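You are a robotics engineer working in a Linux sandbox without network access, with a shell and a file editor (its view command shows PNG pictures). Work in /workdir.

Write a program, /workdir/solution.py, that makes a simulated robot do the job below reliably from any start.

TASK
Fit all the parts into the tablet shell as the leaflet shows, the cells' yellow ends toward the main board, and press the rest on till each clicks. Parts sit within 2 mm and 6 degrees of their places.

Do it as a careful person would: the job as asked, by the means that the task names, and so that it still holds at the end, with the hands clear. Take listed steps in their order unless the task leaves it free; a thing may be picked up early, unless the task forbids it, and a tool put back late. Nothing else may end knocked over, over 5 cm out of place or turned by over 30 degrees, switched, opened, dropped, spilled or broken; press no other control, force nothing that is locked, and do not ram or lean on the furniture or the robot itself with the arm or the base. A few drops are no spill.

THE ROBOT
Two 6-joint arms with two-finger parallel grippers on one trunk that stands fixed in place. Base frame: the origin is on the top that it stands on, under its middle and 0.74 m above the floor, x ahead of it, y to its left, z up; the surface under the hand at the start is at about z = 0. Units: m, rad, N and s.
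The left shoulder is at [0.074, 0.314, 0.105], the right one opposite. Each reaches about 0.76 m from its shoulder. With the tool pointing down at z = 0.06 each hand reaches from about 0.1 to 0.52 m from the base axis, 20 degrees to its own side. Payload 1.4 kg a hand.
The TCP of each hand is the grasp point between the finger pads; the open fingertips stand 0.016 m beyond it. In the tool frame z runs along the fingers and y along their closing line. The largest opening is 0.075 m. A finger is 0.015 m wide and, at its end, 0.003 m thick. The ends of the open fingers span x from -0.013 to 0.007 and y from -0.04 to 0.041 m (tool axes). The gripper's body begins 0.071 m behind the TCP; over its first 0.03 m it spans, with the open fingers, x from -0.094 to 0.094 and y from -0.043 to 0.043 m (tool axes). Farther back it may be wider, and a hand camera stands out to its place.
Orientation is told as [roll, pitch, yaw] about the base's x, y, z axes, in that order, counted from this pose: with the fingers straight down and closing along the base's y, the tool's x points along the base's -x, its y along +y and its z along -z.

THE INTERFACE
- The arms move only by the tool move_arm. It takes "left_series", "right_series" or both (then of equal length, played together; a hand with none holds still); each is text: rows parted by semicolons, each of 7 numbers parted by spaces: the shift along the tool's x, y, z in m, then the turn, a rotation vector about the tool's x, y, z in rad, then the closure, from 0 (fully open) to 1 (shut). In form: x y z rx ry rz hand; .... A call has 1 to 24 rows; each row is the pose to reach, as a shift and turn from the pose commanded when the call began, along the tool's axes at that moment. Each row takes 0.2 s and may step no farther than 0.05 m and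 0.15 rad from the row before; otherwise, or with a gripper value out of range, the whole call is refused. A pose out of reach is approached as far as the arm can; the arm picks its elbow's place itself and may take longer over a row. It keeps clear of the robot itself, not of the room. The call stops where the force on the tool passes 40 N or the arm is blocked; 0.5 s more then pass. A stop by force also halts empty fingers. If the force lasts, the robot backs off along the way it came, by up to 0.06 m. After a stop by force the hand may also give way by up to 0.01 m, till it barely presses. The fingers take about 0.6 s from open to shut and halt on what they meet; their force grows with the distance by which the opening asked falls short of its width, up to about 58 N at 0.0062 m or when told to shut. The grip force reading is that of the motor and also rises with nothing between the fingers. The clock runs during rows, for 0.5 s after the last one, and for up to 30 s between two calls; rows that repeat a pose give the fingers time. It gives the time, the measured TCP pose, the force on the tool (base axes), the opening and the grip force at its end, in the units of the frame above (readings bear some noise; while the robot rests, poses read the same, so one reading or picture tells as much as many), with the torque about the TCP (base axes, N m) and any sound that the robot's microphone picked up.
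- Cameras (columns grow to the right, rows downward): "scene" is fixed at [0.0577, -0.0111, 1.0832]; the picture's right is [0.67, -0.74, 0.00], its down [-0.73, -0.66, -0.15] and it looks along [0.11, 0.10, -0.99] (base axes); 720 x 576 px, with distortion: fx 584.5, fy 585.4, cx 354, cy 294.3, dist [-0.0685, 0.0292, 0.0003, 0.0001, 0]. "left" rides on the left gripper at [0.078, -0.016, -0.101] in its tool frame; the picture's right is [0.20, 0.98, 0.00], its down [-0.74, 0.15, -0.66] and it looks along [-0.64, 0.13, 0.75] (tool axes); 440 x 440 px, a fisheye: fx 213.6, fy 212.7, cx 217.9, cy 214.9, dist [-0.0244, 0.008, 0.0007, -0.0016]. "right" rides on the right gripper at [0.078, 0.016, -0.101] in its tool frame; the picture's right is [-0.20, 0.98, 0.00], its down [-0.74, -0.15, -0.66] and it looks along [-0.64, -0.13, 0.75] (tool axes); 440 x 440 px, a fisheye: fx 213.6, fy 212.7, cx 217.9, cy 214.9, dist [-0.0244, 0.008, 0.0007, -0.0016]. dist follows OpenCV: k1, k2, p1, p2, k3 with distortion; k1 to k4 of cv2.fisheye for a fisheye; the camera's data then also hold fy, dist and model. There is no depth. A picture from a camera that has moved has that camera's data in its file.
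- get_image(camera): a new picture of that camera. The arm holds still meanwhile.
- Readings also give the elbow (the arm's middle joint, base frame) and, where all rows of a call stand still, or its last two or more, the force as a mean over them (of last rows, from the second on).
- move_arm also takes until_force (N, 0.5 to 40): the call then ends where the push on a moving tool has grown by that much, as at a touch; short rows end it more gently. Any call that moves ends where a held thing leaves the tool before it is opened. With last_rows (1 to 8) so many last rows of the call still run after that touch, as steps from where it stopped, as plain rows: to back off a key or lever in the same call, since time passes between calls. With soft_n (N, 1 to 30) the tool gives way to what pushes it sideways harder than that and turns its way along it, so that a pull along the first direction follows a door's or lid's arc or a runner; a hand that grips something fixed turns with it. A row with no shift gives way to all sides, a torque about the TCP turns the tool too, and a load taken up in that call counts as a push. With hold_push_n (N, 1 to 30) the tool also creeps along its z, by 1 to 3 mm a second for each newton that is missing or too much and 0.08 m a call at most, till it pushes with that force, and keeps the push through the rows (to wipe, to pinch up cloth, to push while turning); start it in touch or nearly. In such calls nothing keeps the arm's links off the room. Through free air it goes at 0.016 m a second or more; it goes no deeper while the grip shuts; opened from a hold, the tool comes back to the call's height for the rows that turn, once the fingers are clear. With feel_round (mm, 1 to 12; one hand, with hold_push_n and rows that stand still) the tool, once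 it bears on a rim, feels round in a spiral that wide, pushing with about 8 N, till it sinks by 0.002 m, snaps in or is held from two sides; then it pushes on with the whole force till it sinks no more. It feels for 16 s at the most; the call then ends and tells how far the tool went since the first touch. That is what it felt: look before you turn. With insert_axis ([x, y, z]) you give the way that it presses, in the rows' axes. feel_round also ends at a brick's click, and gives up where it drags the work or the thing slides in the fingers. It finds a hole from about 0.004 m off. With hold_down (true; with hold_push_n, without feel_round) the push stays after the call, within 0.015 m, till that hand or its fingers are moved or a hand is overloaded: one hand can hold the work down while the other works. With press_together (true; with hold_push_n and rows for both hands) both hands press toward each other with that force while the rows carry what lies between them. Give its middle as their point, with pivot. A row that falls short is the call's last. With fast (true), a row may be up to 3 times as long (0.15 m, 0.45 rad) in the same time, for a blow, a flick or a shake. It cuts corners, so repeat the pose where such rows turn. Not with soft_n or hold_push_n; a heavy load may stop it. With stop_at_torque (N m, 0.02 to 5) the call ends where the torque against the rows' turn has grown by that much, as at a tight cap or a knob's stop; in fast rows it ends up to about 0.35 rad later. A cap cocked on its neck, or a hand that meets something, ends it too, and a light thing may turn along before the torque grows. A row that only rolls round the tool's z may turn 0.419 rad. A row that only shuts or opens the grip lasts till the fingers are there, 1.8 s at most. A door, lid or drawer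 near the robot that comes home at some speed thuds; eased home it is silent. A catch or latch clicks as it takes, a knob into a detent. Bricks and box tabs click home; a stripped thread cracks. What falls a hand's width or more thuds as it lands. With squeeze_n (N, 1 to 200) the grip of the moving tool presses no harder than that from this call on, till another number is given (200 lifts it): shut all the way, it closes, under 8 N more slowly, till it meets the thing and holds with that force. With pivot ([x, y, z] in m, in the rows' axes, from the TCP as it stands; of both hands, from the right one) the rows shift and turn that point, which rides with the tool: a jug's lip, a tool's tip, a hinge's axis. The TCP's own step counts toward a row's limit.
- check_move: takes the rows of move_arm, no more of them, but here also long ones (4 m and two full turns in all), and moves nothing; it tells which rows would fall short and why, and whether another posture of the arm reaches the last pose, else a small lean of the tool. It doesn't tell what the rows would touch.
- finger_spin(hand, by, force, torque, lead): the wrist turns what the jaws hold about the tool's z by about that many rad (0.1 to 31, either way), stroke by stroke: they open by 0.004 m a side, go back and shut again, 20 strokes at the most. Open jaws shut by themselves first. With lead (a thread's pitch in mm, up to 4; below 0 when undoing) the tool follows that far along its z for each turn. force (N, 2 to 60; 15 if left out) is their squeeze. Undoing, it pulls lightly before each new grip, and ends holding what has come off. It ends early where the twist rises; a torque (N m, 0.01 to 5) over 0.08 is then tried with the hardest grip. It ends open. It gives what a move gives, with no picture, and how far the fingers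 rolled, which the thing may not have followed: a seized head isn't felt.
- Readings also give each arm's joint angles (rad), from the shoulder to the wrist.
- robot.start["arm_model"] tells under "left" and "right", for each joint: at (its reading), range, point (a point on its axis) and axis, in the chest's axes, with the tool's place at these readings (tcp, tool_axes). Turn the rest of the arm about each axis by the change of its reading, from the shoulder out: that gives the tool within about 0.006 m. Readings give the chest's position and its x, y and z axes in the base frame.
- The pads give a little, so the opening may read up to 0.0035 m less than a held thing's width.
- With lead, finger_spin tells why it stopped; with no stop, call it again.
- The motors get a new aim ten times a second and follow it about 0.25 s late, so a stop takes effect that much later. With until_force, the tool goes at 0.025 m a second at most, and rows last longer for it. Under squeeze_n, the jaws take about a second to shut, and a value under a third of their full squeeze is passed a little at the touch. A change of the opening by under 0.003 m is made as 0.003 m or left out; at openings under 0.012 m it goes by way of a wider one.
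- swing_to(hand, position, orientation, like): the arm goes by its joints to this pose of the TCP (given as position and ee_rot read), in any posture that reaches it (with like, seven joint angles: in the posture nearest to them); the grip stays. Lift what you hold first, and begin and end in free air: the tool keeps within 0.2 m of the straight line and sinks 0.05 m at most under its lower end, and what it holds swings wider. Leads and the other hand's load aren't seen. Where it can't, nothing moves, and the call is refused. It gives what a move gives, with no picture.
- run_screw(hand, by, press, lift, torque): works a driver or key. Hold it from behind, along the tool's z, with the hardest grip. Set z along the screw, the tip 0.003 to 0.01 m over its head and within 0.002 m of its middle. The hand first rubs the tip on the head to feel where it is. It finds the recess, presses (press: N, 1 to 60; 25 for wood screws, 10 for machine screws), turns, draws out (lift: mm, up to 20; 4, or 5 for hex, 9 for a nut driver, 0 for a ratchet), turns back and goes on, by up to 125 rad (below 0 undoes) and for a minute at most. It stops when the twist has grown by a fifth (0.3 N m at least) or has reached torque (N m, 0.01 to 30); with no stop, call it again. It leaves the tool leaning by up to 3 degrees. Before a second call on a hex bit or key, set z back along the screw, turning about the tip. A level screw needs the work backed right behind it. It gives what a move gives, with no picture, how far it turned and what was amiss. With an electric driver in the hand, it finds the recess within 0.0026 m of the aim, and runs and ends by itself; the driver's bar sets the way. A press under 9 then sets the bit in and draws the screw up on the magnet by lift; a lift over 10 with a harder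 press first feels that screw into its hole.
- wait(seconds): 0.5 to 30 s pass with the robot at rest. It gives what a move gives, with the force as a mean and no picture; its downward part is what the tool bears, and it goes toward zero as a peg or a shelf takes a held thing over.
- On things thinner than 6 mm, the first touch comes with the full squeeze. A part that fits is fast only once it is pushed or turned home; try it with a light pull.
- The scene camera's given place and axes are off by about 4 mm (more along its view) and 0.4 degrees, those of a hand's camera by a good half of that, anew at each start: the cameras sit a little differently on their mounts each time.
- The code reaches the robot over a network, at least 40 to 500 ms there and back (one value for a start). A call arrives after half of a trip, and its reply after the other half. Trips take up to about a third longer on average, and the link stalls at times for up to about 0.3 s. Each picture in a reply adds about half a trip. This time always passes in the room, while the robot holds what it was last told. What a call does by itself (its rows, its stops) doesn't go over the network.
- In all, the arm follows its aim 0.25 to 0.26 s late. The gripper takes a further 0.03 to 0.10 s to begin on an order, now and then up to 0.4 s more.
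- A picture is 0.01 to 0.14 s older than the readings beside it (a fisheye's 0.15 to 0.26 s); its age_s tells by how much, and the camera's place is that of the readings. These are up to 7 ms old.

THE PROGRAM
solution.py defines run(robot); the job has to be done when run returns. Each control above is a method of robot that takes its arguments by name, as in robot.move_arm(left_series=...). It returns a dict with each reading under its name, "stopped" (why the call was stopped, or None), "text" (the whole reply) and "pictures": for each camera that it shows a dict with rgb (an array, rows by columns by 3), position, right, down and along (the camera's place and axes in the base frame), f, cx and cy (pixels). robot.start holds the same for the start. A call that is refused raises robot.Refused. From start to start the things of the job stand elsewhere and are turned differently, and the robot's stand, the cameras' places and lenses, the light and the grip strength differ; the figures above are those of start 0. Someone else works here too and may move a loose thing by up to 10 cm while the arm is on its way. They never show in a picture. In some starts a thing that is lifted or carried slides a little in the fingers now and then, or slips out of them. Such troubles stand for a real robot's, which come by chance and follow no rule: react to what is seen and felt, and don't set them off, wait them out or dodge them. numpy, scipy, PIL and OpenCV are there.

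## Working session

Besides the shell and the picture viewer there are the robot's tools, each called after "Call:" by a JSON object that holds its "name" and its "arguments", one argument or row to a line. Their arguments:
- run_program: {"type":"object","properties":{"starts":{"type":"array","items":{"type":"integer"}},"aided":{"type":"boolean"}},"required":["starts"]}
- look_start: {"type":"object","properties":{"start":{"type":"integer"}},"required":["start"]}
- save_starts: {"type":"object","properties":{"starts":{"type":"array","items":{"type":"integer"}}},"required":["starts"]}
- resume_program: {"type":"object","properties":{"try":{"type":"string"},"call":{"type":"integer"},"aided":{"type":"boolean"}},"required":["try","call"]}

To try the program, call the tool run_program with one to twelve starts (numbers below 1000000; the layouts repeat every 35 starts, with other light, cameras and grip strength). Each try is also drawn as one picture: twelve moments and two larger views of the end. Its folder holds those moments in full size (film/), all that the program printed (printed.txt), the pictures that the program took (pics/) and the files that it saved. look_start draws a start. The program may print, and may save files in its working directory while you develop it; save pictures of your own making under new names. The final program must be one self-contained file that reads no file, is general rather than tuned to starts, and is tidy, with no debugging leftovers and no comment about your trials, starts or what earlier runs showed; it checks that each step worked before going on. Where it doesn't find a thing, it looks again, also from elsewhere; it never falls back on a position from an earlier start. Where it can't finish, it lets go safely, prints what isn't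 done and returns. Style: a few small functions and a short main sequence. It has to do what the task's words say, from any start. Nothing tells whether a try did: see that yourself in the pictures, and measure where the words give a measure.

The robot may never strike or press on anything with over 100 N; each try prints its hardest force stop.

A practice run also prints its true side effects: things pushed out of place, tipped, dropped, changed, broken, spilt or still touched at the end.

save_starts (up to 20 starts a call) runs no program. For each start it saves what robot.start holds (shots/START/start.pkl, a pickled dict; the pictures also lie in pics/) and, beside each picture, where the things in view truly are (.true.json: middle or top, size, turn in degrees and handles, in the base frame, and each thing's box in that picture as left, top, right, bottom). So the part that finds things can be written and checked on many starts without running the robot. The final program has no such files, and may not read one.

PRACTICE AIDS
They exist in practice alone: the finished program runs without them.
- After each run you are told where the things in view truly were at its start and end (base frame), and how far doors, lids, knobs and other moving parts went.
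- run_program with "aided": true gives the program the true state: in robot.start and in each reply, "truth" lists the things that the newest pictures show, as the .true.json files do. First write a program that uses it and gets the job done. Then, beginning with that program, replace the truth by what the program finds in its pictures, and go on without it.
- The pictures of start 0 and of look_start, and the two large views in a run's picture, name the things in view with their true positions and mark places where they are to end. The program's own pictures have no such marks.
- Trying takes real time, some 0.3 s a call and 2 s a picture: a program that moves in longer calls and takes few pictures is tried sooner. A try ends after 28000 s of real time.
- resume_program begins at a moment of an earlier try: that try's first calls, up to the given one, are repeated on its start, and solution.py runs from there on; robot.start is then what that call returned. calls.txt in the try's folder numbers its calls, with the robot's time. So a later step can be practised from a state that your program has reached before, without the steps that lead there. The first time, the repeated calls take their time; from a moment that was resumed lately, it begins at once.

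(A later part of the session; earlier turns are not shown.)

```bash
cd /workdir && ls -la . src dev exp runs && wc -l src/*.py
```

```text
.:
total 116
drwxr-xr-x 10 agent agent  4096 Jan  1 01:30 .
drwxr-xr-x 22 root  root   4096 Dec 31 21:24 ..
-rw-r--r--  1 agent agent   261 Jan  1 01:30 build.py
drwxr-xr-x  2 agent agent  4096 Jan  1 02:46 dev
drwxr-xr-x  2 agent agent  4096 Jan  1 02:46 exp
drwxr-xr-x  2 agent agent  4096 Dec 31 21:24 pics
drwxr-xr-x 17 agent agent  4096 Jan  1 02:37 runs
drwxr-xr-x 37 agent agent  4096 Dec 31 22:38 shots
-rw-r--r--  1 agent agent 64844 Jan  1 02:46 solution.py
drwxr-xr-x  2 agent agent  4096 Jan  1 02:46 src
drwxr-xr-x  3 agent agent  4096 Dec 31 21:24 start0
-rw-r--r--  1 agent agent   909 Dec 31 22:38 tab.py
drwxr-xr-x  2 agent agent  4096 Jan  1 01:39 v

dev:
total 456
drwxr-xr-x  2 agent agent  4096 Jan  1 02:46 .
drwxr-xr-x 10 agent agent  4096 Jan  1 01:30 ..
-rw-r--r--  1 agent agent  2401 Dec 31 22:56 D.pkl
-rw-r--r--  1 agent agent 30469 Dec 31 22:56 allcams.pkl
-rw-r--r--  1 agent agent  2594 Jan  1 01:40 cal.py
-rw-r--r--  1 agent agent  3011 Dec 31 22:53 calib.py
-rw-r--r--  1 agent agent  1661 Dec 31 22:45 cam0.py
-rw-r--r--  1 agent agent 63202 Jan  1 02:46 core.py
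-rw-r--r--  1 agent agent   933 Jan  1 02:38 dv.py
-rw-r--r--  1 agent agent 58006 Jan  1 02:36 found.pkl
-rw-r--r--  1 agent agent 67323 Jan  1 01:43 fr2.pkl
-rw-r--r--  1 agent agent 57645 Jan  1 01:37 fric.pkl
-rw-r--r--  1 agent agent  2011 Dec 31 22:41 kin0.py
-rw-r--r--  1 agent agent  1370 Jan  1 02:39 layouts.py
-rw-r--r--  1 agent agent  5764 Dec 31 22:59 models.py
-rw-r--r--  1 agent agent  2228 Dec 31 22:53 shellcams.pkl
-rw-r--r--  1 agent agent   382 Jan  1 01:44 snaps.py
-rw-r--r--  1 agent agent   763 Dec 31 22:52 t1.py
-rw-r--r--  1 agent agent  1343 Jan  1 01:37 t10.py
-rw-r--r--  1 agent agent  1099 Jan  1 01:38 t11.py
-rw-r--r--  1 agent agent  1129 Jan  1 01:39 t12.py
-rw-r--r--  1 agent agent  1224 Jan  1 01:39 t13.py
-rw-r--r--  1 agent agent  1192 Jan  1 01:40 t14.py
-rw-r--r--  1 agent agent  2938 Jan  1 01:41 t15.py
-rw-r--r--  1 agent agent   736 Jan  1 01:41 t16.py
-rw-r--r--  1 agent agent   788 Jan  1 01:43 t16b.py
-rw-r--r--  1 agent agent   784 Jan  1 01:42 t17.py
-rw-r--r--  1 agent agent   734 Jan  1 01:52 t18.py
-rw-r--r--  1 agent agent   712 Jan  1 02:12 t19.py
-rw-r--r--  1 agent agent  1233 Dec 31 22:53 t2.py
-rw-r--r--  1 agent agent   235 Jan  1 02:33 t20.py
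-rw-r--r--  1 agent agent   545 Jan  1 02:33 t21.py
-rw-r--r--  1 agent agent   706 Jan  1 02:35 t22.py
-rw-r--r--  1 agent agent  1377 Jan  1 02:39 t23.py
-rw-r--r--  1 agent agent   665 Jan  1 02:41 t24.py
-rw-r--r--  1 agent agent  1103 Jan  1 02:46 t25.py
-rw-r--r--  1 agent agent  1664 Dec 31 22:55 t3.py
-rw-r--r--  1 agent agent  1241 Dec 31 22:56 t4.py
-rw-r--r--  1 agent agent  1161 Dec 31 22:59 t5.py
-rw-r--r--  1 agent agent   341 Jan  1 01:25 t6.py
-rw-r--r--  1 agent agent   956 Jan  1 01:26 t7.py
-rw-r--r--  1 agent agent  1266 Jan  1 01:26 t8.py
-rw-r--r--  1 agent agent   629 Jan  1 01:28 t9.py
-rw-r--r--  1 agent agent 15277 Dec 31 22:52 vis.py

exp:
total 48
drwxr-xr-x  2 agent agent 4096 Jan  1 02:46 .
drwxr-xr-x 10 agent agent 4096 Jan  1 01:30 ..
-rw-r--r--  1 agent agent  608 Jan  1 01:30 common.py
-rw-r--r--  1 agent agent 1155 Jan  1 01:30 e1.py
-rw-r--r--  1 agent agent  792 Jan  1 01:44 e2.py
-rw-r--r--  1 agent agent 1389 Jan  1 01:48 e3.py
-rw-r--r--  1 agent agent  491 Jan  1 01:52 e4.py
-rw-r--r--  1 agent agent 1094 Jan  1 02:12 e5.py
-rw-r--r--  1 agent agent  547 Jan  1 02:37 e6.py
-rw-r--r--  1 agent agent 7043 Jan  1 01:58 lab.py
-rw-r--r--  1 agent agent 1640 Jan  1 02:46 main.py

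runs:
total 68
drwxr-xr-x 17 agent agent 4096 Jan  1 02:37 .
drwxr-xr-x 10 agent agent 4096 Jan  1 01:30 ..
drwxr-xr-x  3 agent agent 4096 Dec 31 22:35 002_start1
drwxr-xr-x  4 agent agent 4096 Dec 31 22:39 004_start1
drwxr-xr-x  4 agent agent 4096 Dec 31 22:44 005_start1
drwxr-xr-x  4 agent agent 4096 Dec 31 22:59 006_start1
drwxr-xr-x  4 agent agent 4096 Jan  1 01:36 007_start1
drwxr-xr-x  4 agent agent 4096 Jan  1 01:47 008_start1
drwxr-xr-x  4 agent agent 4096 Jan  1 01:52 009_start1
drwxr-xr-x  4 agent agent 4096 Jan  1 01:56 010_start1
drwxr-xr-x  4 agent agent 4096 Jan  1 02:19 011_start1
drwxr-xr-x  4 agent agent 4096 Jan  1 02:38 012_start35
drwxr-xr-x  4 agent agent 4096 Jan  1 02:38 012_start37
drwxr-xr-x  4 agent agent 4096 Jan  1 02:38 012_start41
drwxr-xr-x  4 agent agent 4096 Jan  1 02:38 012_start46
drwxr-xr-x  4 agent agent 4096 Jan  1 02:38 012_start54
drwxr-xr-x  4 agent agent 4096 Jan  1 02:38 012_start58

src:
total 84
drwxr-xr-x  2 agent agent  4096 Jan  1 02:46 .
drwxr-xr-x 10 agent agent  4096 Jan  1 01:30 ..
-rw-r--r--  1 agent agent  3323 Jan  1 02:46 p1_geometry.py
-rw-r--r--  1 agent agent  6662 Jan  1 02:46 p2_shapes.py
-rw-r--r--  1 agent agent  2190 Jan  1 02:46 p3_belief.py
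-rw-r--r--  1 agent agent 14494 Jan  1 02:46 p4_vision.py
-rw-r--r--  1 agent agent  3916 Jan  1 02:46 p4b_search.py
-rw-r--r--  1 agent agent 10382 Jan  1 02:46 p5_arm.py
-rw-r--r--  1 agent agent  9787 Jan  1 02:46 p6_bench.py
-rw-r--r--  1 agent agent  5979 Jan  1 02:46 p7_plan.py
-rw-r--r--  1 agent agent  6469 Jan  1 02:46 p8_job.py
  101 src/p1_geometry.py
   69 src/p2_shapes.py
   66 src/p3_belief.py
  260 src/p4_vision.py
   58 src/p4b_search.py
  207 src/p5_arm.py
  197 src/p6_bench.py
   99 src/p7_plan.py
  159 src/p8_job.py
 1216 total
```

```bash
cd /workdir && cat src/p1_geometry.py src/p2_shapes.py
```

```text
import copy
import itertools
import re
import time

import cv2
import numpy as np
from numpy.linalg import inv, norm
from scipy import fft
from scipy.spatial.transform import Rotation

MM = 1e-3


# ---------------------------------------------------------------- geometry

def frame(shift=(0, 0, 0), turn=(0, 0, 0)):
    """4 x 4 pose from a shift and a rotation vector or matrix."""
    pose = np.eye(4)
    pose[:3, :3] = turn if np.ndim(turn) == 2 else cv2.Rodrigues(np.array(turn, float))[0]
    pose[:3, 3] = shift
    return pose


def flat(x=0, y=0, z=0, yaw=0):
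    return frame((x, y, z), (0, 0, yaw))


def twist(pose):
    """Shift and rotation vector of any number of poses."""
    turn = Rotation.from_matrix(pose[..., :3, :3].reshape(-1, 3, 3)).as_rotvec()
    return np.concatenate([pose[..., :3, 3], turn.reshape(*pose.shape[:-2], 3)], -1)


def untwist(step):
    return frame(step[:3], step[3:])


def apply(pose, points):
    return np.asarray(points) @ pose[:3, :3].T + pose[:3, 3]


def unit(v):
    return v / (norm(v, axis=-1, keepdims=True) + 1e-12)


def adjoint(pose):
    matrix = np.zeros((6, 6))
    matrix[:3, :3] = matrix[3:, 3:] = pose[:3, :3]
    matrix[:3, 3:] = np.cross(pose[:3, 3], pose[:3, :3].T).T
    return matrix


def heading(pose):
    return np.arctan2(pose[1, 0], pose[0, 0])


def raised(pose, by):
    return flat(z=by) @ pose


YCC = np.array([[1 / 3, 1 / 3, 1 / 3], [.5, -.5, 0], [.25, .25, -.5]])


class Solid:
    """Convex solid between two rings of corners (mm), painted (red, green, blue, spread).

    edges names those to look for in pictures: t(op), b(ottom), v(ertical)."""

    def __init__(self, low, high, top, side=None, edges='tbv'):
        low, high = np.array(low) * MM, np.array(high) * MM
        next_low, next_high = np.roll(low, -1, 0), np.roll(high, -1, 0)
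        self.corners = np.r_[low, high]
        self.normals = np.r_[[[0, 0, 1], [0, 0, -1]], unit(np.cross(next_low - low, high - low))]
        self.offsets = (self.normals @ self.corners.T).max(1)
        side = side or (*(.6 * np.array(top[:3])), .7 * top[3] + 12)
        paint = np.array([top] + [side] * (len(low) + 1), float)
        self.paint = np.c_[paint[:, :3] @ YCC.T, paint[:, 3]]
        self.face = np.minimum(np.arange(len(paint)), 5 if len(low) == 4 else 2)
        ends = {'t': (high, next_high), 'b': (low, next_low), 'v': (low, high)}
        self.edges = np.concatenate([np.stack(ends[k], 1) for k in edges] + [np.zeros((0, 2, 3))])

    def moved(self, pose):
        solid = copy.copy(self)
        solid.corners, solid.offsets = apply(pose, self.corners), self.offsets + self.normals @ pose[:3, 3]
        return solid


def outline(width, length, radius=0):
    if not radius:
        return np.array([[1, 1], [-1, 1], [-1, -1], [1, -1]]) * (width / 2, length / 2)
    angle = (np.arange(16) + .5) * np.pi / 8
    ring = np.c_[np.cos(angle), np.sin(angle)]
    return np.sign(ring) * (width / 2 - radius, length / 2 - radius) + 1.013 * radius * ring


def box(x, y, width, length, bottom, top, paint, side=None, radius=0, edges=None):
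    ring = outline(width, length, radius) + (x, y)
    if edges is None:
        edges = 'tb' if top - bottom > 2.5 else 't'
    return Solid(np.c_[ring, [bottom] * len(ring)], np.c_[ring, [top] * len(ring)], paint, side, edges)


# ---------------------------------------------------------------- shapes (dev: parametrised)
ALU=(130,130,137,35); PATCH=(88,88,93,12); BLACK=(38,38,40,10); ORANGE=(215,105,40,20); WHITE=(180,183,183,15); STEEL=(150,148,145,60)
GOLD=(190,160,70,40); BLUE=(35,50,100,20); GREEN=(35,85,55,18); FILM=(190,110,40,20); COPPER=(170,85,40,35); YELLOW=(205,160,45,20); PAPER=(205,203,195,20); DARK=(55,54,54,12); MESH=(115,112,112,25)
RUBBER=(45,44,43,10)
D=dict(floor=18,rim=3.6,sw=244,sh=164,guide_h=2,guide_t=1.5,clear=.35,cellx=40,celly=-14,spx=99,spy=48,camx=70,camy=50,boardy=48,chy=-67,inset=1,
       clampx=128,clampy=45,clampw=12,clamph=30,clampz=2,wall=2.5,rib=1.3,bguide=3.1,plate=10,platew=275,plateh=139,
       tr=8,tw=170,th=236,tz=5,ped=12,pinset=3,lcx=42,lcy=75,lsy=-15,lky=-85,tw2=170,th2=236,rbx=-22,rby=93,rhx=-25,rhy=37,rcy=-13,rcx=5,rchx=-47.5,rchy=-81,rsx=18,rlx=65.5,rly=54,
       sp_h=6,sp_mw=14.4,sp_mh=20.5,lc_h=5,lc_H=6.5,lc_d=11.2,sc_h=4.5,sc_H=6,sc_d=8,mo_h=4.2,mo_d=5,can_h=2,hs_h=1,
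       rb_w=10,rb_h=2,rb_p=8,rb_f=1.,rb_f0=.5,ch_t=1.5,ch_bx=17,ch_bw=7,ch_bh=12,ch_bz=3.5,ch_uw=9,ch_uh=7,ch_uy=-5,ch_uz=4.5,ch_cy=4,ch_cw=12,ch_ch=5,ch_cz=2.5,
       ce_h=4.5,ce_y=9,ce_wy=-20.5,ce_wh=8.4,mb_t=1.5,mb_lx=-24,mb_sx=22,mb_fy=6,mb_fz=2.5,mb_fw=1.9,mb_cx=40,mb_cy=-11.5,mb_cw=12,mb_ch=5,mb_cz=3,mb_fi=0,mb_gw=9,mb_gh=2)
FINGER=np.array([(-5.3,5.35,.3,2.75,-.8),(-16.7,5.45,.2,5.05,-13.9),(-30.1,5.7,1.1,7.5,-28.2),(-42.4,5.9,4.2,28.5,-78.8)])
def finger_shape(side):
    rings=[np.c_[outline(x1-x0,y1-y0)+((x0+x1)/2,side*(y0+y1)/2),[z]*4] for x0,x1,y0,y1,z in FINGER]
    shape=[Solid(low,high,RUBBER,RUBBER,edges) for high,low,edges in zip(rings,rings[1:],('tv','v','v'))]
    for solid in shape: solid.face[:]=0
    shape[-1].edges[:,0]=shape[-1].edges.mean(1)
    return shape
def shell_shape(D=D):
    g=type('G',(),D); z=g.floor
    S=[box(0,0,g.platew,g.plateh,0,g.plate,(55,53,53,12),edges='t'),box(0,0,g.sw,g.sh,z-2,z,ALU,radius=10,edges='')]
    for s in (-1,1):
        S+=[box(s*(g.sw-g.wall)/2,0,g.wall,g.sh-20,z-2,z+g.rim,ALU,edges='t'),box(0,s*(g.sh-g.wall)/2,g.sw-20,g.wall,z-2,z+g.rim,ALU,edges='t')]
        S+=[box(s*g.clampx,t*g.clampy,g.clampw,g.clamph,g.plate,z+g.clampz,ORANGE,edges='t') for t in (-1,1)]
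    seats=[(s*g.cellx,g.celly,55,66) for s in (-1,1)]+[(s*g.spx,t*g.spy,20,34) for s in (-1,1) for t in (-1,1)]
    seats+=[(-g.camx,g.camy,15,15),(g.camx,g.camy,11,11),(-g.spx,0,12,12),(0,g.chy,44,16),(0,g.boardy,104,32)]
    S+=[box(x,g.boardy,8,28,z,z+g.rib,ALU) for x in (-44,0,44)]
    for x,y,w,h in seats:
        S.append(box(x,y,w-2*g.inset,h-2*g.inset,z,z+.05,PATCH))
        a,b=w/2+g.clear,h/2+g.clear; t=g.guide_t; la,lb=min(7,w*.3),min(7,h*.3); top=z+(g.guide_h if w<100 else g.bguide)
        for sx in (-1,1):
            for sy in (-1,1):
                S+=[box(x+sx*(a+t-(la+t)/2),y+sy*(b+t/2),la+t,t,z,top,BLACK,BLACK,edges='t'),box(x+sx*(a+t/2),y+sy*(b-lb/2),t,lb,z,top,BLACK,BLACK,edges='t')]
    return S
SIZE=dict(speaker=(20,34),large=(15,15),small=(11,11),motor=(12,12),cell=(55,66),board=(104,32),charger=(44,16),longcan=(30,16),shortcan=(22,16),longrib=(12,108),shortrib=(12,30),spreader=(80,18))
def stands(D=D):
    g=type('G',(),D)
    return dict(trayL=[('cell',s*g.lcx,g.lcy,0) for s in (-1,1)]+[('speaker',x,g.lsy,0) for x in (-66,-22,22,66)]+[('motor',-50,g.lky,0),('large',0,g.lky,0),('small',50,g.lky,0)],
      trayR=[('board',g.rbx,g.rby,0),('spreader',g.rhx,g.rhy,0),('longcan',g.rcx,g.rcy,0),('shortcan',g.rcx-60,g.rcy,0),('charger',g.rchx,g.rchy,180),('shortrib',g.rsx,g.rchy,0),('shortrib',g.rsx+44,g.rchy,0),('longrib',g.rlx,g.rly,0)])
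def part_shape(kind,D=D,at=(0,0,0),sg=1):
    g=type('G',(),D)
    def b(x,y,w,h,z0,z1,*a,r=0,**k): return box(sg*x+at[0],sg*y+at[1],w,h,z0+at[2],z1+at[2],*a,radius=r,**k)
    def ribbon(L): return [b(0,0,g.rb_w,L-2*g.rb_p,g.rb_f0,g.rb_f,FILM)]+[b(0,s*(L-g.rb_p)/2,12,g.rb_p,0,g.rb_h,STEEL) for s in (-1,1)]
    def socket(x,y,w,h,z0,z1): return [b(x,y,w,h,z0,z1,BLACK),b(x,y,g.mb_gw,g.mb_gh,z1,z1+.05,GOLD)]
    def fence(x,w): return [b(x,g.mb_fy,w-2*g.mb_fi,16-2*g.mb_fi,g.mb_t,g.mb_fz,STEEL),b(x,g.mb_fy,w-2*g.mb_fi-2*g.mb_fw,16-2*g.mb_fi-2*g.mb_fw,g.mb_fz,g.mb_fz+.05,BLACK)]
    return dict(speaker=lambda:[b(0,0,20,34,0,g.sp_h,DARK,BLACK),b(0,0,g.sp_mw,g.sp_mh,g.sp_h,g.sp_h+.05,MESH)],
      large=lambda:[b(0,0,15,15,0,g.lc_h,STEEL),b(0,0,g.lc_d,g.lc_d,g.lc_h,g.lc_H,BLACK,BLACK,r=g.lc_d/2)],
      small=lambda:[b(0,0,11,11,0,g.sc_h,STEEL),b(0,0,g.sc_d,g.sc_d,g.sc_h,g.sc_H,BLACK,BLACK,r=g.sc_d/2)],
      motor=lambda:[b(0,0,12,12,0,g.mo_h,GOLD,r=6),b(0,0,g.mo_d,g.mo_d,g.mo_h,g.mo_h+.3,BLACK,r=g.mo_d/2)],
      longcan=lambda:[b(0,0,30,16,0,g.can_h,STEEL)],shortcan=lambda:[b(0,0,22,16,0,g.can_h,STEEL)],spreader=lambda:[b(0,0,80,18,0,g.hs_h,COPPER)],
      longrib=lambda:ribbon(108),shortrib=lambda:ribbon(30),
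      charger=lambda:[b(0,0,44,16,0,g.ch_t,BLUE),b(0,g.ch_uy,g.ch_uw,g.ch_uh,g.ch_t,g.ch_uz,STEEL)]+[b(s*g.ch_bx,0,g.ch_bw,g.ch_bh,g.ch_t,g.ch_bz,DARK) for s in (-1,1)]+socket(0,g.ch_cy,g.ch_cw,g.ch_ch,g.ch_t,g.ch_cz),
      cell=lambda:[b(0,0,55,66,0,g.ce_h,DARK,STEEL),b(0,33-g.ce_y/2,55,g.ce_y,g.ce_h,g.ce_h+.05,YELLOW),b(0,g.ce_wy,55,g.ce_wh,g.ce_h,g.ce_h+.05,PAPER)],
      board=lambda:[b(0,0,104,32,0,g.mb_t,GREEN)]+fence(g.mb_lx,30)+fence(g.mb_sx,22)+sum([socket(s*g.mb_cx,g.mb_cy,g.mb_cw,g.mb_ch,g.mb_t,g.mb_cz) for s in (-1,0,1)],[]))[kind]()
def tray_shape(name,D=D,full=False):
    g=type('G',(),D); w,h=(g.tw,g.th) if name=='trayL' else (g.tw2,g.th2)
    S=[box(0,0,w,h,0,g.tz,WHITE,radius=g.tr,edges='t')]
    for k,x,y,a in stands(D)[name]:
        S.append(box(x,y,SIZE[k][0]-2*g.pinset,SIZE[k][1]-2*g.pinset,g.tz,g.ped,WHITE))
        if full and k not in ('cell','board'): S+=part_shape(k,D,(x,y,g.ped),-1 if a else 1)
    return S

SHAPES={k:part_shape(k) for k in SIZE}; SHAPES.update(shell=shell_shape(),trayL=tray_shape('trayL'),trayR=tray_shape('trayR'))
STANDS=stands()
SEATS=dict(board=[(0,48,19.3)],charger=[(0,-67,18)],cell=[(-40,-14,18),(40,-14,18)],motor=[(-99,0,18)],large=[(-70,50,18)],small=[(70,50,18)],speaker=[(s*99,t*48,18) for s in(-1,1) for t in(-1,1)],
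  longcan=[(-24,54,21.8)],shortcan=[(22,54,21.8)],longrib=[(0,-13.3,22.6)],shortrib=[(-40,25.5,22.8),(40,25.5,22.8)],spreader=[(0,54,23.8)])
GRIPPED=dict(board=(0,32,1.5),charger=(0,16,1.5),cell=(55,66,4.5),motor=(12,12,4),large=(15,15,5),small=(11,11,4.5),speaker=(20,34,6),longcan=(30,16,2),shortcan=(22,16,2),longrib=(10,0,1),shortrib=(10,0,1),spreader=(0,18,1))
PRESS=dict(charger=[(-9,0),(9,0)],longrib=[(0,0),(0,50),(0,-50)],shortrib=[(0,11)],board=[(0,0),(-44,4),(44,4)],spreader=[(0,0),(-24,0),(22,0)])
```

```bash
cd /workdir && cat src/p3_belief.py src/p4_vision.py src/p4b_search.py
```

```text
# ---------------------------------------------------------------- belief

class World:
    """One Kalman filter over the poses of all bodies, each told relative to its parent."""

    def __init__(self):
        self.bodies, self.cov = [], np.zeros((0, 0))

    def jacobian(self, body, reference=None):
        """How the state moves a body, in its own axes, relative to another."""
        matrix, back = np.zeros((6, len(self.cov))), inv(body.pose())
        for sign, end in ((1, body), (-1, reference)):
            for link in end.chain() if end else []:
                matrix[:, link.slot] += sign * adjoint(back @ link.pose()) @ link.basis
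        return matrix

    def shift(self, change):
        for body in self.bodies:
            if change[body.slot].any():
                body.nudge(change[body.slot])

    def save(self):
        return self.cov.copy(), [dict(vars(body)) for body in self.bodies]

    def restore(self, saved):
        self.cov = saved[0].copy()
        for body, fields in zip(self.bodies, saved[1]):
            vars(body).update(fields)


class Body:
    basis = np.eye(6)

    def __init__(self, world, parent, local, spread, solids=()):
        self.world, self.solids = world, solids
        self.slot = slice(len(world.cov), len(world.cov) + 6)
        world.cov = np.pad(world.cov, (0, 6))
        world.bodies.append(self)
        self.put(parent, local, spread)

    def put(self, parent, local, spread):
        """Forget what was known; spread is along and about the body's axes (mm, mrad)."""
        self.parent, self.local = parent, local
        self.world.cov[self.slot] = self.world.cov[:, self.slot] = 0
        self.loosen(spread)

    def loosen(self, spread):
        self.world.cov[self.slot, self.slot] += np.diag(np.square(spread)) * MM ** 2

    def nudge(self, step):
        self.local = self.local @ untwist(step)

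    def pose(self):
        return self.parent.pose() @ self.local if self.parent else self.local

    def seen_from(self, other):
        return inv(other.pose()) @ self.pose()

    def chain(self):
        return (self.parent.chain() if self.parent else []) + [self]


class Camera(Body):
    gain = None


# ---------------------------------------------------------------- fitting shapes to a picture

TAPS = np.arange(-4., 5)
SPOTS = (np.arange(-19, 19) + .5) / 3
BLUR = np.exp(-.5 * ((TAPS[:, None] - SPOTS) / .9) ** 2).astype(np.float32)
BLUR /= BLUR.sum(1, keepdims=True)
RIDGE = (BLUR[:, 1:] + BLUR[:, :-1]) / 2
BEND = np.diff(BLUR)
STAGES = [(6, .5, (2.5, 2, 1.5, 1.2, 1, .7, .7)), (3, .25, (1, .7, .7, .5, .5)), (2, .25, (.5, .4, .4, .4))]


def directions(image):
    """Per pixel, the doubled angle of the edge there as a vector, at most 1 long."""
    soft = cv2.GaussianBlur(image, (0, 0), .7)
    gx, gy = cv2.Sobel(soft, -1, 1, 0) / 8, cv2.Sobel(soft, -1, 0, 1) / 8
    weight = 1 / ((gx * gx + gy * gy).sum(2) + 25)
    return np.dstack([(gx * gx - gy * gy).sum(2) * weight, 2 * (gx * gy).sum(2) * weight])


class View:
    """A picture in brightness and two colour differences, with its lens."""

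    def __init__(self, picture, camera):
        self.picture, self.camera, self.focal = picture, camera, picture['f']
        rgb = picture['rgb'].astype(np.float32)
        self.free = np.zeros(rgb.shape[:2], np.uint8)
        self.free[2:-2, 2:-2] = 1
        if picture['model'] == 'fisheye':
            v, u = np.indices(self.free.shape)
            gripper = (v > 290) & (abs(u - picture['cx']) < 135)
            self.free[gripper | (np.hypot(u - picture['cx'], v - picture['cy']) > 219)] = 0
        if camera.gain is None:
            light = rgb[self.free > 0]
            low, high = np.percentile(light.min(1), (60, 90))
            camera.gain = np.median(light[(low <= light.min(1)) & (light.min(1) <= high)], 0) / 182
        self.ycc = (rgb / camera.gain @ YCC.T).astype(np.float32)
        self.lines = directions(self.ycc * np.float32([1, 1.5, 1.5])) * self.free[..., None]

    def project(self, points):
        lens, (x, y, z) = self.picture, np.moveaxis(points, -1, 0)
        d = lens['dist']
        if lens['model'] == 'fisheye':
            r = np.hypot(x, y) + 1e-12
            angle = np.minimum(np.arctan2(r, z), 1.7)
            q = angle * angle
            k = angle * (1 + q * (d[0] + q * (d[1] + q * (d[2] + q * d[3])))) / r
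            u, v = x * k, y * k
        else:
            x, y = x / np.maximum(z, MM), y / np.maximum(z, MM)
            q = np.minimum(x * x + y * y, 1.2)
            k = 1 + q * (d[0] + q * (d[1] + q * d[4]))
            u = x * k + 2 * d[2] * x * y + d[3] * (q + 2 * x * x)
            v = y * k + 2 * d[3] * x * y + d[2] * (q + 2 * y * y)
        return np.stack([lens['f'] * u + lens['cx'], lens['fy'] * v + lens['cy']], -1).astype(np.float32)

    def sample(self, image, points, how=cv2.INTER_LINEAR):
        return cv2.remap(image, self.project(points), None, how)


class Sketch:
    """Solids as a camera sees them."""

    def __init__(self, view, bodies):
        self.view, self.bodies = view, bodies
        back = inv(view.camera.pose())
        self.poses = [back @ body.pose() for body in bodies]
        self.solids = [(b, solid) for b, body in enumerate(bodies) for solid in body.solids]
        self.paints = np.concatenate([[ANY]] + [solid.paint for _, solid in self.solids]).astype(np.float32)
        self.solid_of = np.concatenate([[-1]] + [[k] * len(s.paint) for k, (_, s) in enumerate(self.solids)])
        self.body_of = np.array([b for b, _ in self.solids] + [-1])[self.solid_of]
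        self.cones = []
        for b, solid in self.solids:
            corners = unit(apply(self.poses[b], solid.corners))
            axis = unit(corners.sum(0))
            self.cones.append((axis, np.arccos(min(1, (corners @ axis).min()))))

    def cast(self, rays, slack):
        """Face and depth that each ray meets; rays come in bundles slack px wide."""
        middle, rays, first = unit(rays[:, rays.shape[1] // 2]), rays.astype(np.float32), 1
        depth, face = np.full(rays.shape[:2], np.inf, np.float32), np.zeros(rays.shape[:2], int)
        for (b, solid), (axis, cone) in zip(self.solids, self.cones):
            near = np.flatnonzero(middle @ axis > np.cos(min(3, cone + slack / self.view.focal)))
            normals = solid.normals @ self.poses[b][:3, :3].T
            offsets = (solid.offsets + normals @ self.poses[b][:3, 3]).astype(np.float32)[:, None, None]
            front = offsets[:, 0, 0] < 0
            if len(near) and front.any():
                along = np.tensordot(normals.astype(np.float32), rays[near], (1, 2))
                enter = offsets[front] / np.minimum(along[front], -1e-9)
                leave = (offsets[~front] / np.maximum(along[~front], 1e-9)).min(0)
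                hit = enter.max(0)
                i, j = np.nonzero((hit < leave) & (hit < depth[near]))
                depth[near[i], j] = hit[i, j]
                face[near[i], j] = first + solid.face[front][enter[:, i, j].argmax(0)]
            first += len(solid.paint)
        return face, depth

    def trace(self, wanted):
        """Spread points over the wanted bodies' visible edges; false if there are none."""
        view = self.view
        lines = [apply(self.poses[b], s.edges[:None if self.bodies[b] in wanted else 0]) for b, s in self.solids]
        solid = np.repeat(np.arange(len(lines)), [len(line) for line in lines])
        lines = np.concatenate(lines)
        span = norm(unit(lines[:, 0]) - unit(lines[:, 1]), axis=1) * view.focal
        count = np.where(span < 1.5, 0, np.maximum(1, np.round(span / np.clip(span / 8, 3, 8)))).astype(int)
        i = np.repeat(np.arange(len(lines)), count)
        share = (np.arange(len(i)) - np.repeat(np.cumsum(count) - count, count) + .5) / count[i]
        run = lines[i, 1] - lines[i, 0]
        self.points = lines[i, 0] + run * share[:, None]
        self.across, solid = unit(np.cross(self.points, run)), solid[i]
        if len(solid):
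            keep = view.sample(view.free, self.rays(TAPS[[0, -1]]), cv2.INTER_NEAREST).all(1)
            self.points, self.across, solid = self.points[keep], self.across[keep], solid[keep]
        if len(solid):
            face, depth = self.cast(self.rays(np.array([-.1, .1])), 2)
            own = (self.solid_of[face] == solid[:, None]) & (abs(depth.T - norm(self.points, axis=1)).T < 2 * MM)
            keep = (face[:, 0] != face[:, 1]) & own.any(1)
            self.points, self.across, solid = self.points[keep], self.across[keep], solid[keep]
        self.owner = np.array([b for b, _ in self.solids])[solid]
        self.used, self.which = np.unique(self.owner, return_inverse=True)
        return len(solid) > 0

    def rays(self, pixels):
        return unit(self.points)[:, None] + self.across[:, None] * pixels[:, None] / self.view.focal

    def motions(self, world):
        """How the state moves each traced body, in the camera's axes."""
        return np.concatenate([adjoint(self.poses[b]) @ world.jacobian(self.bodies[b], self.view.camera)
                               for b in self.used])

    def slopes(self, way):
        """How those motions move each point the given way in the picture (px)."""
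        rows = np.zeros((len(way), len(self.used), 6))
        scale = self.view.focal / norm(self.points, axis=1)[:, None]
        rows[np.arange(len(way)), self.which] = np.c_[way, np.cross(self.points, way)] * scale
        return rows.reshape(len(way), -1)

    def expect(self):
        """Mean colours across each edge point, and the weights of brightness and of hue."""
        face, depth = self.cast(self.rays(SPOTS), 8)
        paint = self.paints[face]
        mean = BLUR @ paint[..., :3]
        faces = BLUR @ ((face[:, :, None] == face[:, None]) * paint[..., 3:] ** 2) @ BLUR.T
        self.contrast = mean.var(1).sum(-1) + np.trace(faces, 0, 1, 2) / len(TAPS) - faces.mean((1, 2))
        front = self.body_of[np.where(depth[:, 1:] < depth[:, :-1], face[:, 1:], face[:, :-1])]
        jump = (face[:, 1:] != face[:, :-1]) * (abs(np.diff(paint[..., 0])) + paint[:, 1:, 3] + paint[:, :-1, 3])
        faces += (RIDGE * (jump * np.where(front != self.owner[:, None], 2, .1))[:, None] ** 2) @ RIDGE.T
        faces += (BEND * (SOFT * jump[:, None]) ** 2) @ BEND.T
        shade, grain = np.exp(-.5 * ((TAPS[:, None] - TAPS) / 4) ** 2), 6 * np.eye(len(TAPS))
        level, hue = mean[..., :1], mean[..., 1:]
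        bright = faces + .04 * level @ level.transpose(0, 2, 1) + .01 * level.mean(1)[:, None] ** 2 * shade + grain
        tint = .1 * faces + .05 * hue @ hue.transpose(0, 2, 1) + 9 * shade + grain
        return mean, inv(bright).astype(np.float32), inv(tint).astype(np.float32)

    def compare(self, reach, step):
        """Likelihood of each edge point lying at each shift across its edge."""
        view, (mean, bright, tint) = self.view, self.expect()
        rays = self.rays(np.arange(TAPS[0] - reach, TAPS[-1] + reach + 1e-6, step))
        along = np.cross(unit(self.points), self.across)[:, None] / view.focal
        seen = sum(view.sample(view.ycc, rays + side * along, cv2.INTER_CUBIC) for side in (-.8, .8)) / 2
        self.shifts = np.arange(-reach, reach + 1e-6, step)
        seen = seen[:, np.arange(len(self.shifts))[:, None] + np.round((TAPS - TAPS[0]) / step).astype(int)]
        miss = seen - mean[:, None]
        cost = sum(((miss[..., c] @ w) * miss[..., c]).sum(-1) for c, w in enumerate((bright, tint, tint)))
        contrast = np.minimum(seen.var(2).sum(-1), np.minimum(self.contrast / 4, CAP)[:, None])
        self.like = ((contrast + 20) / (cost + 12)) ** 6
        self.like /= self.like.max(1, keepdims=True)
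        self.colours = seen[:, len(self.shifts) // 2].mean(1), mean.mean(1)

    def pull(self, shift, sigma):
        """Slope and curvature of each point's blurred log-likelihood, outliers discounted."""
        miss = (self.shifts - shift[:, None]) / sigma
        mass = self.like * np.exp(-.5 * miss * miss)
        total = mass.sum(1) + 1e-9
        inlier = total / (total + .2 * sigma / (self.shifts[1] - self.shifts[0]) * self.like.mean(1))
        mean = (mass * miss).sum(1) / total
        self.good = inlier * np.clip(1 - (mass * miss * miss).sum(1) / total + mean * mean, .1, 1)
        return inlier * mean / sigma, self.good / sigma ** 2

    def support(self, *bodies):
        """Share of the bodies' edge points that lie on a matching edge, and their number."""
        own = np.isin(self.owner, [b for b, body in enumerate(self.bodies) if body in bodies])
        return (self.good[own] > .3).sum() / (own.sum() + 1), own.sum()

    def likeness(self, body):
        """Share of the body's visible surface that has its colours."""
        b, corners = self.bodies.index(body), np.concatenate([solid.corners for solid in body.solids])
        low, high, ticks = corners.min(0), corners.max(0), np.linspace(.1, .9, 14)
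        rays = unit(apply(self.poses[b], low + (high - low) * [(x, y, .8) for x in ticks for y in ticks]))[:, None]
        face = self.cast(rays, 2)[0][:, 0]
        shown = (self.body_of[face] == b) & (self.view.sample(self.view.free, rays, cv2.INTER_NEAREST)[:, 0] > 0)
        if shown.sum() < 20:
            return 0
        seen, paint = self.view.sample(self.view.ycc, rays)[shown, 0], self.paints[face[shown]]
        light = np.clip(seen[:, :1] / paint[:, :1], .4, 1.5)
        hue = norm(seen[:, 1:] - light * paint[:, 1:3], axis=1) < 10 + .4 * light[:, 0] * norm(paint[:, 1:3], axis=1)
        return np.mean(hue & (abs(seen[:, 0] - paint[:, 0]) < 10 + 1.8 * paint[:, 3] + .3 * paint[:, 0]))


def rough_fit(world, sketch, state, tries=1200):
    """Draw poses from their uncertainty and close in on those whose edges run along the picture's."""
    view, motions, sight = sketch.view, sketch.motions(world), unit(sketch.points)
    along, pixels = np.cross(sight, sketch.across), view.project(sight)
    value, vector = np.linalg.eigh(motions @ world.cov @ motions.T)
    vector, size = vector[:, value > 1e-10], np.sqrt(value[value > 1e-10])
    steps = [view.project(sight + way / view.focal) - pixels for way in (sketch.across, along)]
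    flow = sum(step[:, :, None] * (sketch.slopes(way) @ (vector * size))[:, None]
               for step, way in zip(steps, (sketch.across, along))).reshape(2 * len(sight), -1)
    angle = 2 * np.arctan2(steps[1][:, 1], steps[1][:, 0])
    want = -np.c_[np.cos(angle), np.sin(angle)].astype(np.float32)
    now = vector.T @ motions @ state / size
    mean, cov, best = now, np.eye(len(now)), now[None]
    for _ in range(8):
        spread = np.sqrt((flow @ cov * flow).sum() / len(flow))
        if spread < 1:
            break
        draws = np.r_[best[:1], RANDOM.multivariate_normal(mean, cov, tries, method='eigh')]
        spots = ((draws - now) @ flow.T).reshape(len(draws), -1, 2).astype(np.float32) + pixels
        lines = cv2.GaussianBlur(view.lines, (0, 0), np.clip(spread / 4, 1, 5))
        score = np.einsum('hij,ij->h', cv2.remap(lines, spots, None, cv2.INTER_NEAREST), want)
        best = draws[np.argsort(-score)[:tries // 50]]
        mean, cov = best.mean(0), .15 * cov + 1.2 * np.atleast_2d(np.cov(best.T))
    return world.cov @ motions.T @ (vector / size) @ best[:5].mean(0)


def fit(world, view, bodies, wanted, rough=1, stages=STAGES):
    """Update the belief so that the wanted bodies' edges match the picture; the other bodies only hide them."""
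    state = np.zeros(len(world.cov))
    for stage in [None] * rough + stages:
        sketch = Sketch(view, bodies)
        if not sketch.trace(wanted):
            world.shift(-state)
            return None
        if stage is None:
            new = rough_fit(world, sketch, state)
        else:
            sketch.compare(*stage[:2])
            motions, slopes = sketch.motions(world), sketch.slopes(sketch.across)
            gain, now, shift = world.cov @ motions.T, motions @ state, np.zeros(len(slopes))
            prior = motions @ gain
            for sigma in stage[2]:
                slope, weight = sketch.pull(shift, sigma)
                info = TRUST * (slopes.T * weight) @ slopes
                solve = inv(np.eye(len(prior)) + info @ prior)
                answer = solve @ (TRUST * slopes.T @ (slope + weight * shift) + info @ now)
                shift = slopes @ (prior @ answer - now)
            new = gain @ answer
        world.shift(new - state)
        state = new
    world.cov -= gain @ solve @ info @ gain.T
    world.cov = (world.cov + world.cov.T) / 2
    sketch.shift = shift
    return sketch


TRUST = .3
SOFT, CAP = 2., 100
ANY = (120, 0, 0, 70)
RANDOM = np.random.default_rng(0)


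# ---------------------------------------------------------------- searching a picture

def top_view(view, centre, reach, pitch, height):
    """The picture laid onto a level square, and where it shows anything."""
    ticks = (np.arange(4 * round(reach / pitch)) - .5) * pitch / 2 - reach
    grid = np.stack(np.broadcast_arrays(centre[0] + ticks, centre[1] + ticks[:, None], height), -1)
    points = apply(inv(view.camera.pose()), grid)
    shown = view.sample(view.free, points, cv2.INTER_NEAREST) * (unit(points)[..., 2] > .3)
    image = cv2.resize(view.sample(view.ycc, points), None, None, .5, .5, cv2.INTER_AREA)
    return image, cv2.erode(shown, np.ones((7, 7)))[::2, ::2].astype(np.float32)


def stencil(solids, yaw, pitch):
    """Colours of the solids from above, their weights, and the edges' directions."""
    half = int(max(norm(solid.corners[:, :2], axis=1).max() for solid in solids) / pitch) + 3
    image = np.zeros((6 * half + 3, 6 * half + 3, 5), np.float32)
    faces = np.zeros(image.shape[:2], np.uint8)
    solids = sorted(solids, key=lambda solid: solid.offsets[0])
    for k, solid in enumerate(solids):
        ring = apply(flat(yaw=yaw), solid.corners[len(solid.corners) // 2:])[:, :2] * 3 / pitch + 3 * half + 1
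        cv2.fillConvexPoly(faces, np.round(ring * 16).astype(np.int32), k + 1, cv2.LINE_8, 4)
    paints = np.array([(0, 0, 0, 0, 0)] + [(*solid.paint[0], 1) for solid in solids], np.float32)
    image = paints[faces]
    colour, spread, cover = [cv2.resize(image[..., c], None, None, 1 / 3, 1 / 3, cv2.INTER_AREA) for c in (slice(3), 3, 4)]
    colour, spread = colour / np.maximum(cover, .1)[..., None], spread / np.maximum(cover, .1)
    unrest = (cv2.dilate(colour, None) - cv2.erode(colour, None)).max(2)
    weight = (cover > .99) / (spread ** 2 + (unrest / 4) ** 2 + 150)
    return colour, weight / weight.sum(), directions(np.dstack([colour * cover[..., None], 60 * cover]))


def search(view, solids, centre, reach, pitch, height, yaws=(0, 2 * np.pi), most=20):
    """The likeliest level poses of a shape within reach of a place, by its edges and colours."""
    top = max(solid.offsets[0] for solid in solids)
    size = max(norm(solid.corners[:, :2], axis=1).max() for solid in solids)
    reach = round((reach + size) / pitch) * pitch
    image, shown = top_view(view, centre, reach, pitch, height + top)
    scale, shape = np.float32([1, 2, 2]), [fft.next_fast_len(len(image), True)] * 2
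    spectrum = lambda layers: fft.rfft2(np.moveaxis(layers, 2, 0).astype(np.float32), shape)
    layers = np.dstack([directions(image), image * scale, ((image * scale) ** 2).sum(2), shown]) * shown[..., None]
    layers, best, angle = spectrum(layers), np.full(shape, -9.), np.zeros(shape)
    for yaw in np.arange(*yaws, min(.2, 1.6 * pitch / size)):
        colour, weight, lines = stencil(solids, yaw, pitch)
        colour, half = colour * scale, len(weight) // 2
        own = spectrum(np.dstack([lines / norm(lines, axis=2).sum(), colour * weight[..., None], weight,
                                  (colour ** 2).sum(2) * weight])).conj()
        both = own * layers
        sums = [both[:2].sum(0), both[2:5].sum(0), both[5], both[6], own[5] * layers[6]]
        edges, cross, seen, drawn, share = np.roll(fft.irfft2(np.array(sums), shape), (half, half), (1, 2))
        light = np.clip(cross / np.maximum(drawn, 1), .6, 1.5)
        cost = np.maximum(0, seen / light ** 2 - 2 * cross / light + drawn) / np.maximum(share, .01)
        score = edges - cost / (cost + 1500) - (share < .5)
        angle[score > best], best = yaw, np.maximum(score, best)
    peaks = np.argwhere((best == cv2.dilate(best, np.ones((7, 7)))) & (best > -.6))
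    peaks = sorted(map(tuple, peaks), key=lambda peak: -best[peak])[:most]
    return [(best[v, u], flat(centre[0] + u * pitch - reach, centre[1] + v * pitch - reach, height, angle[v, u]))
            for v, u in peaks]
```

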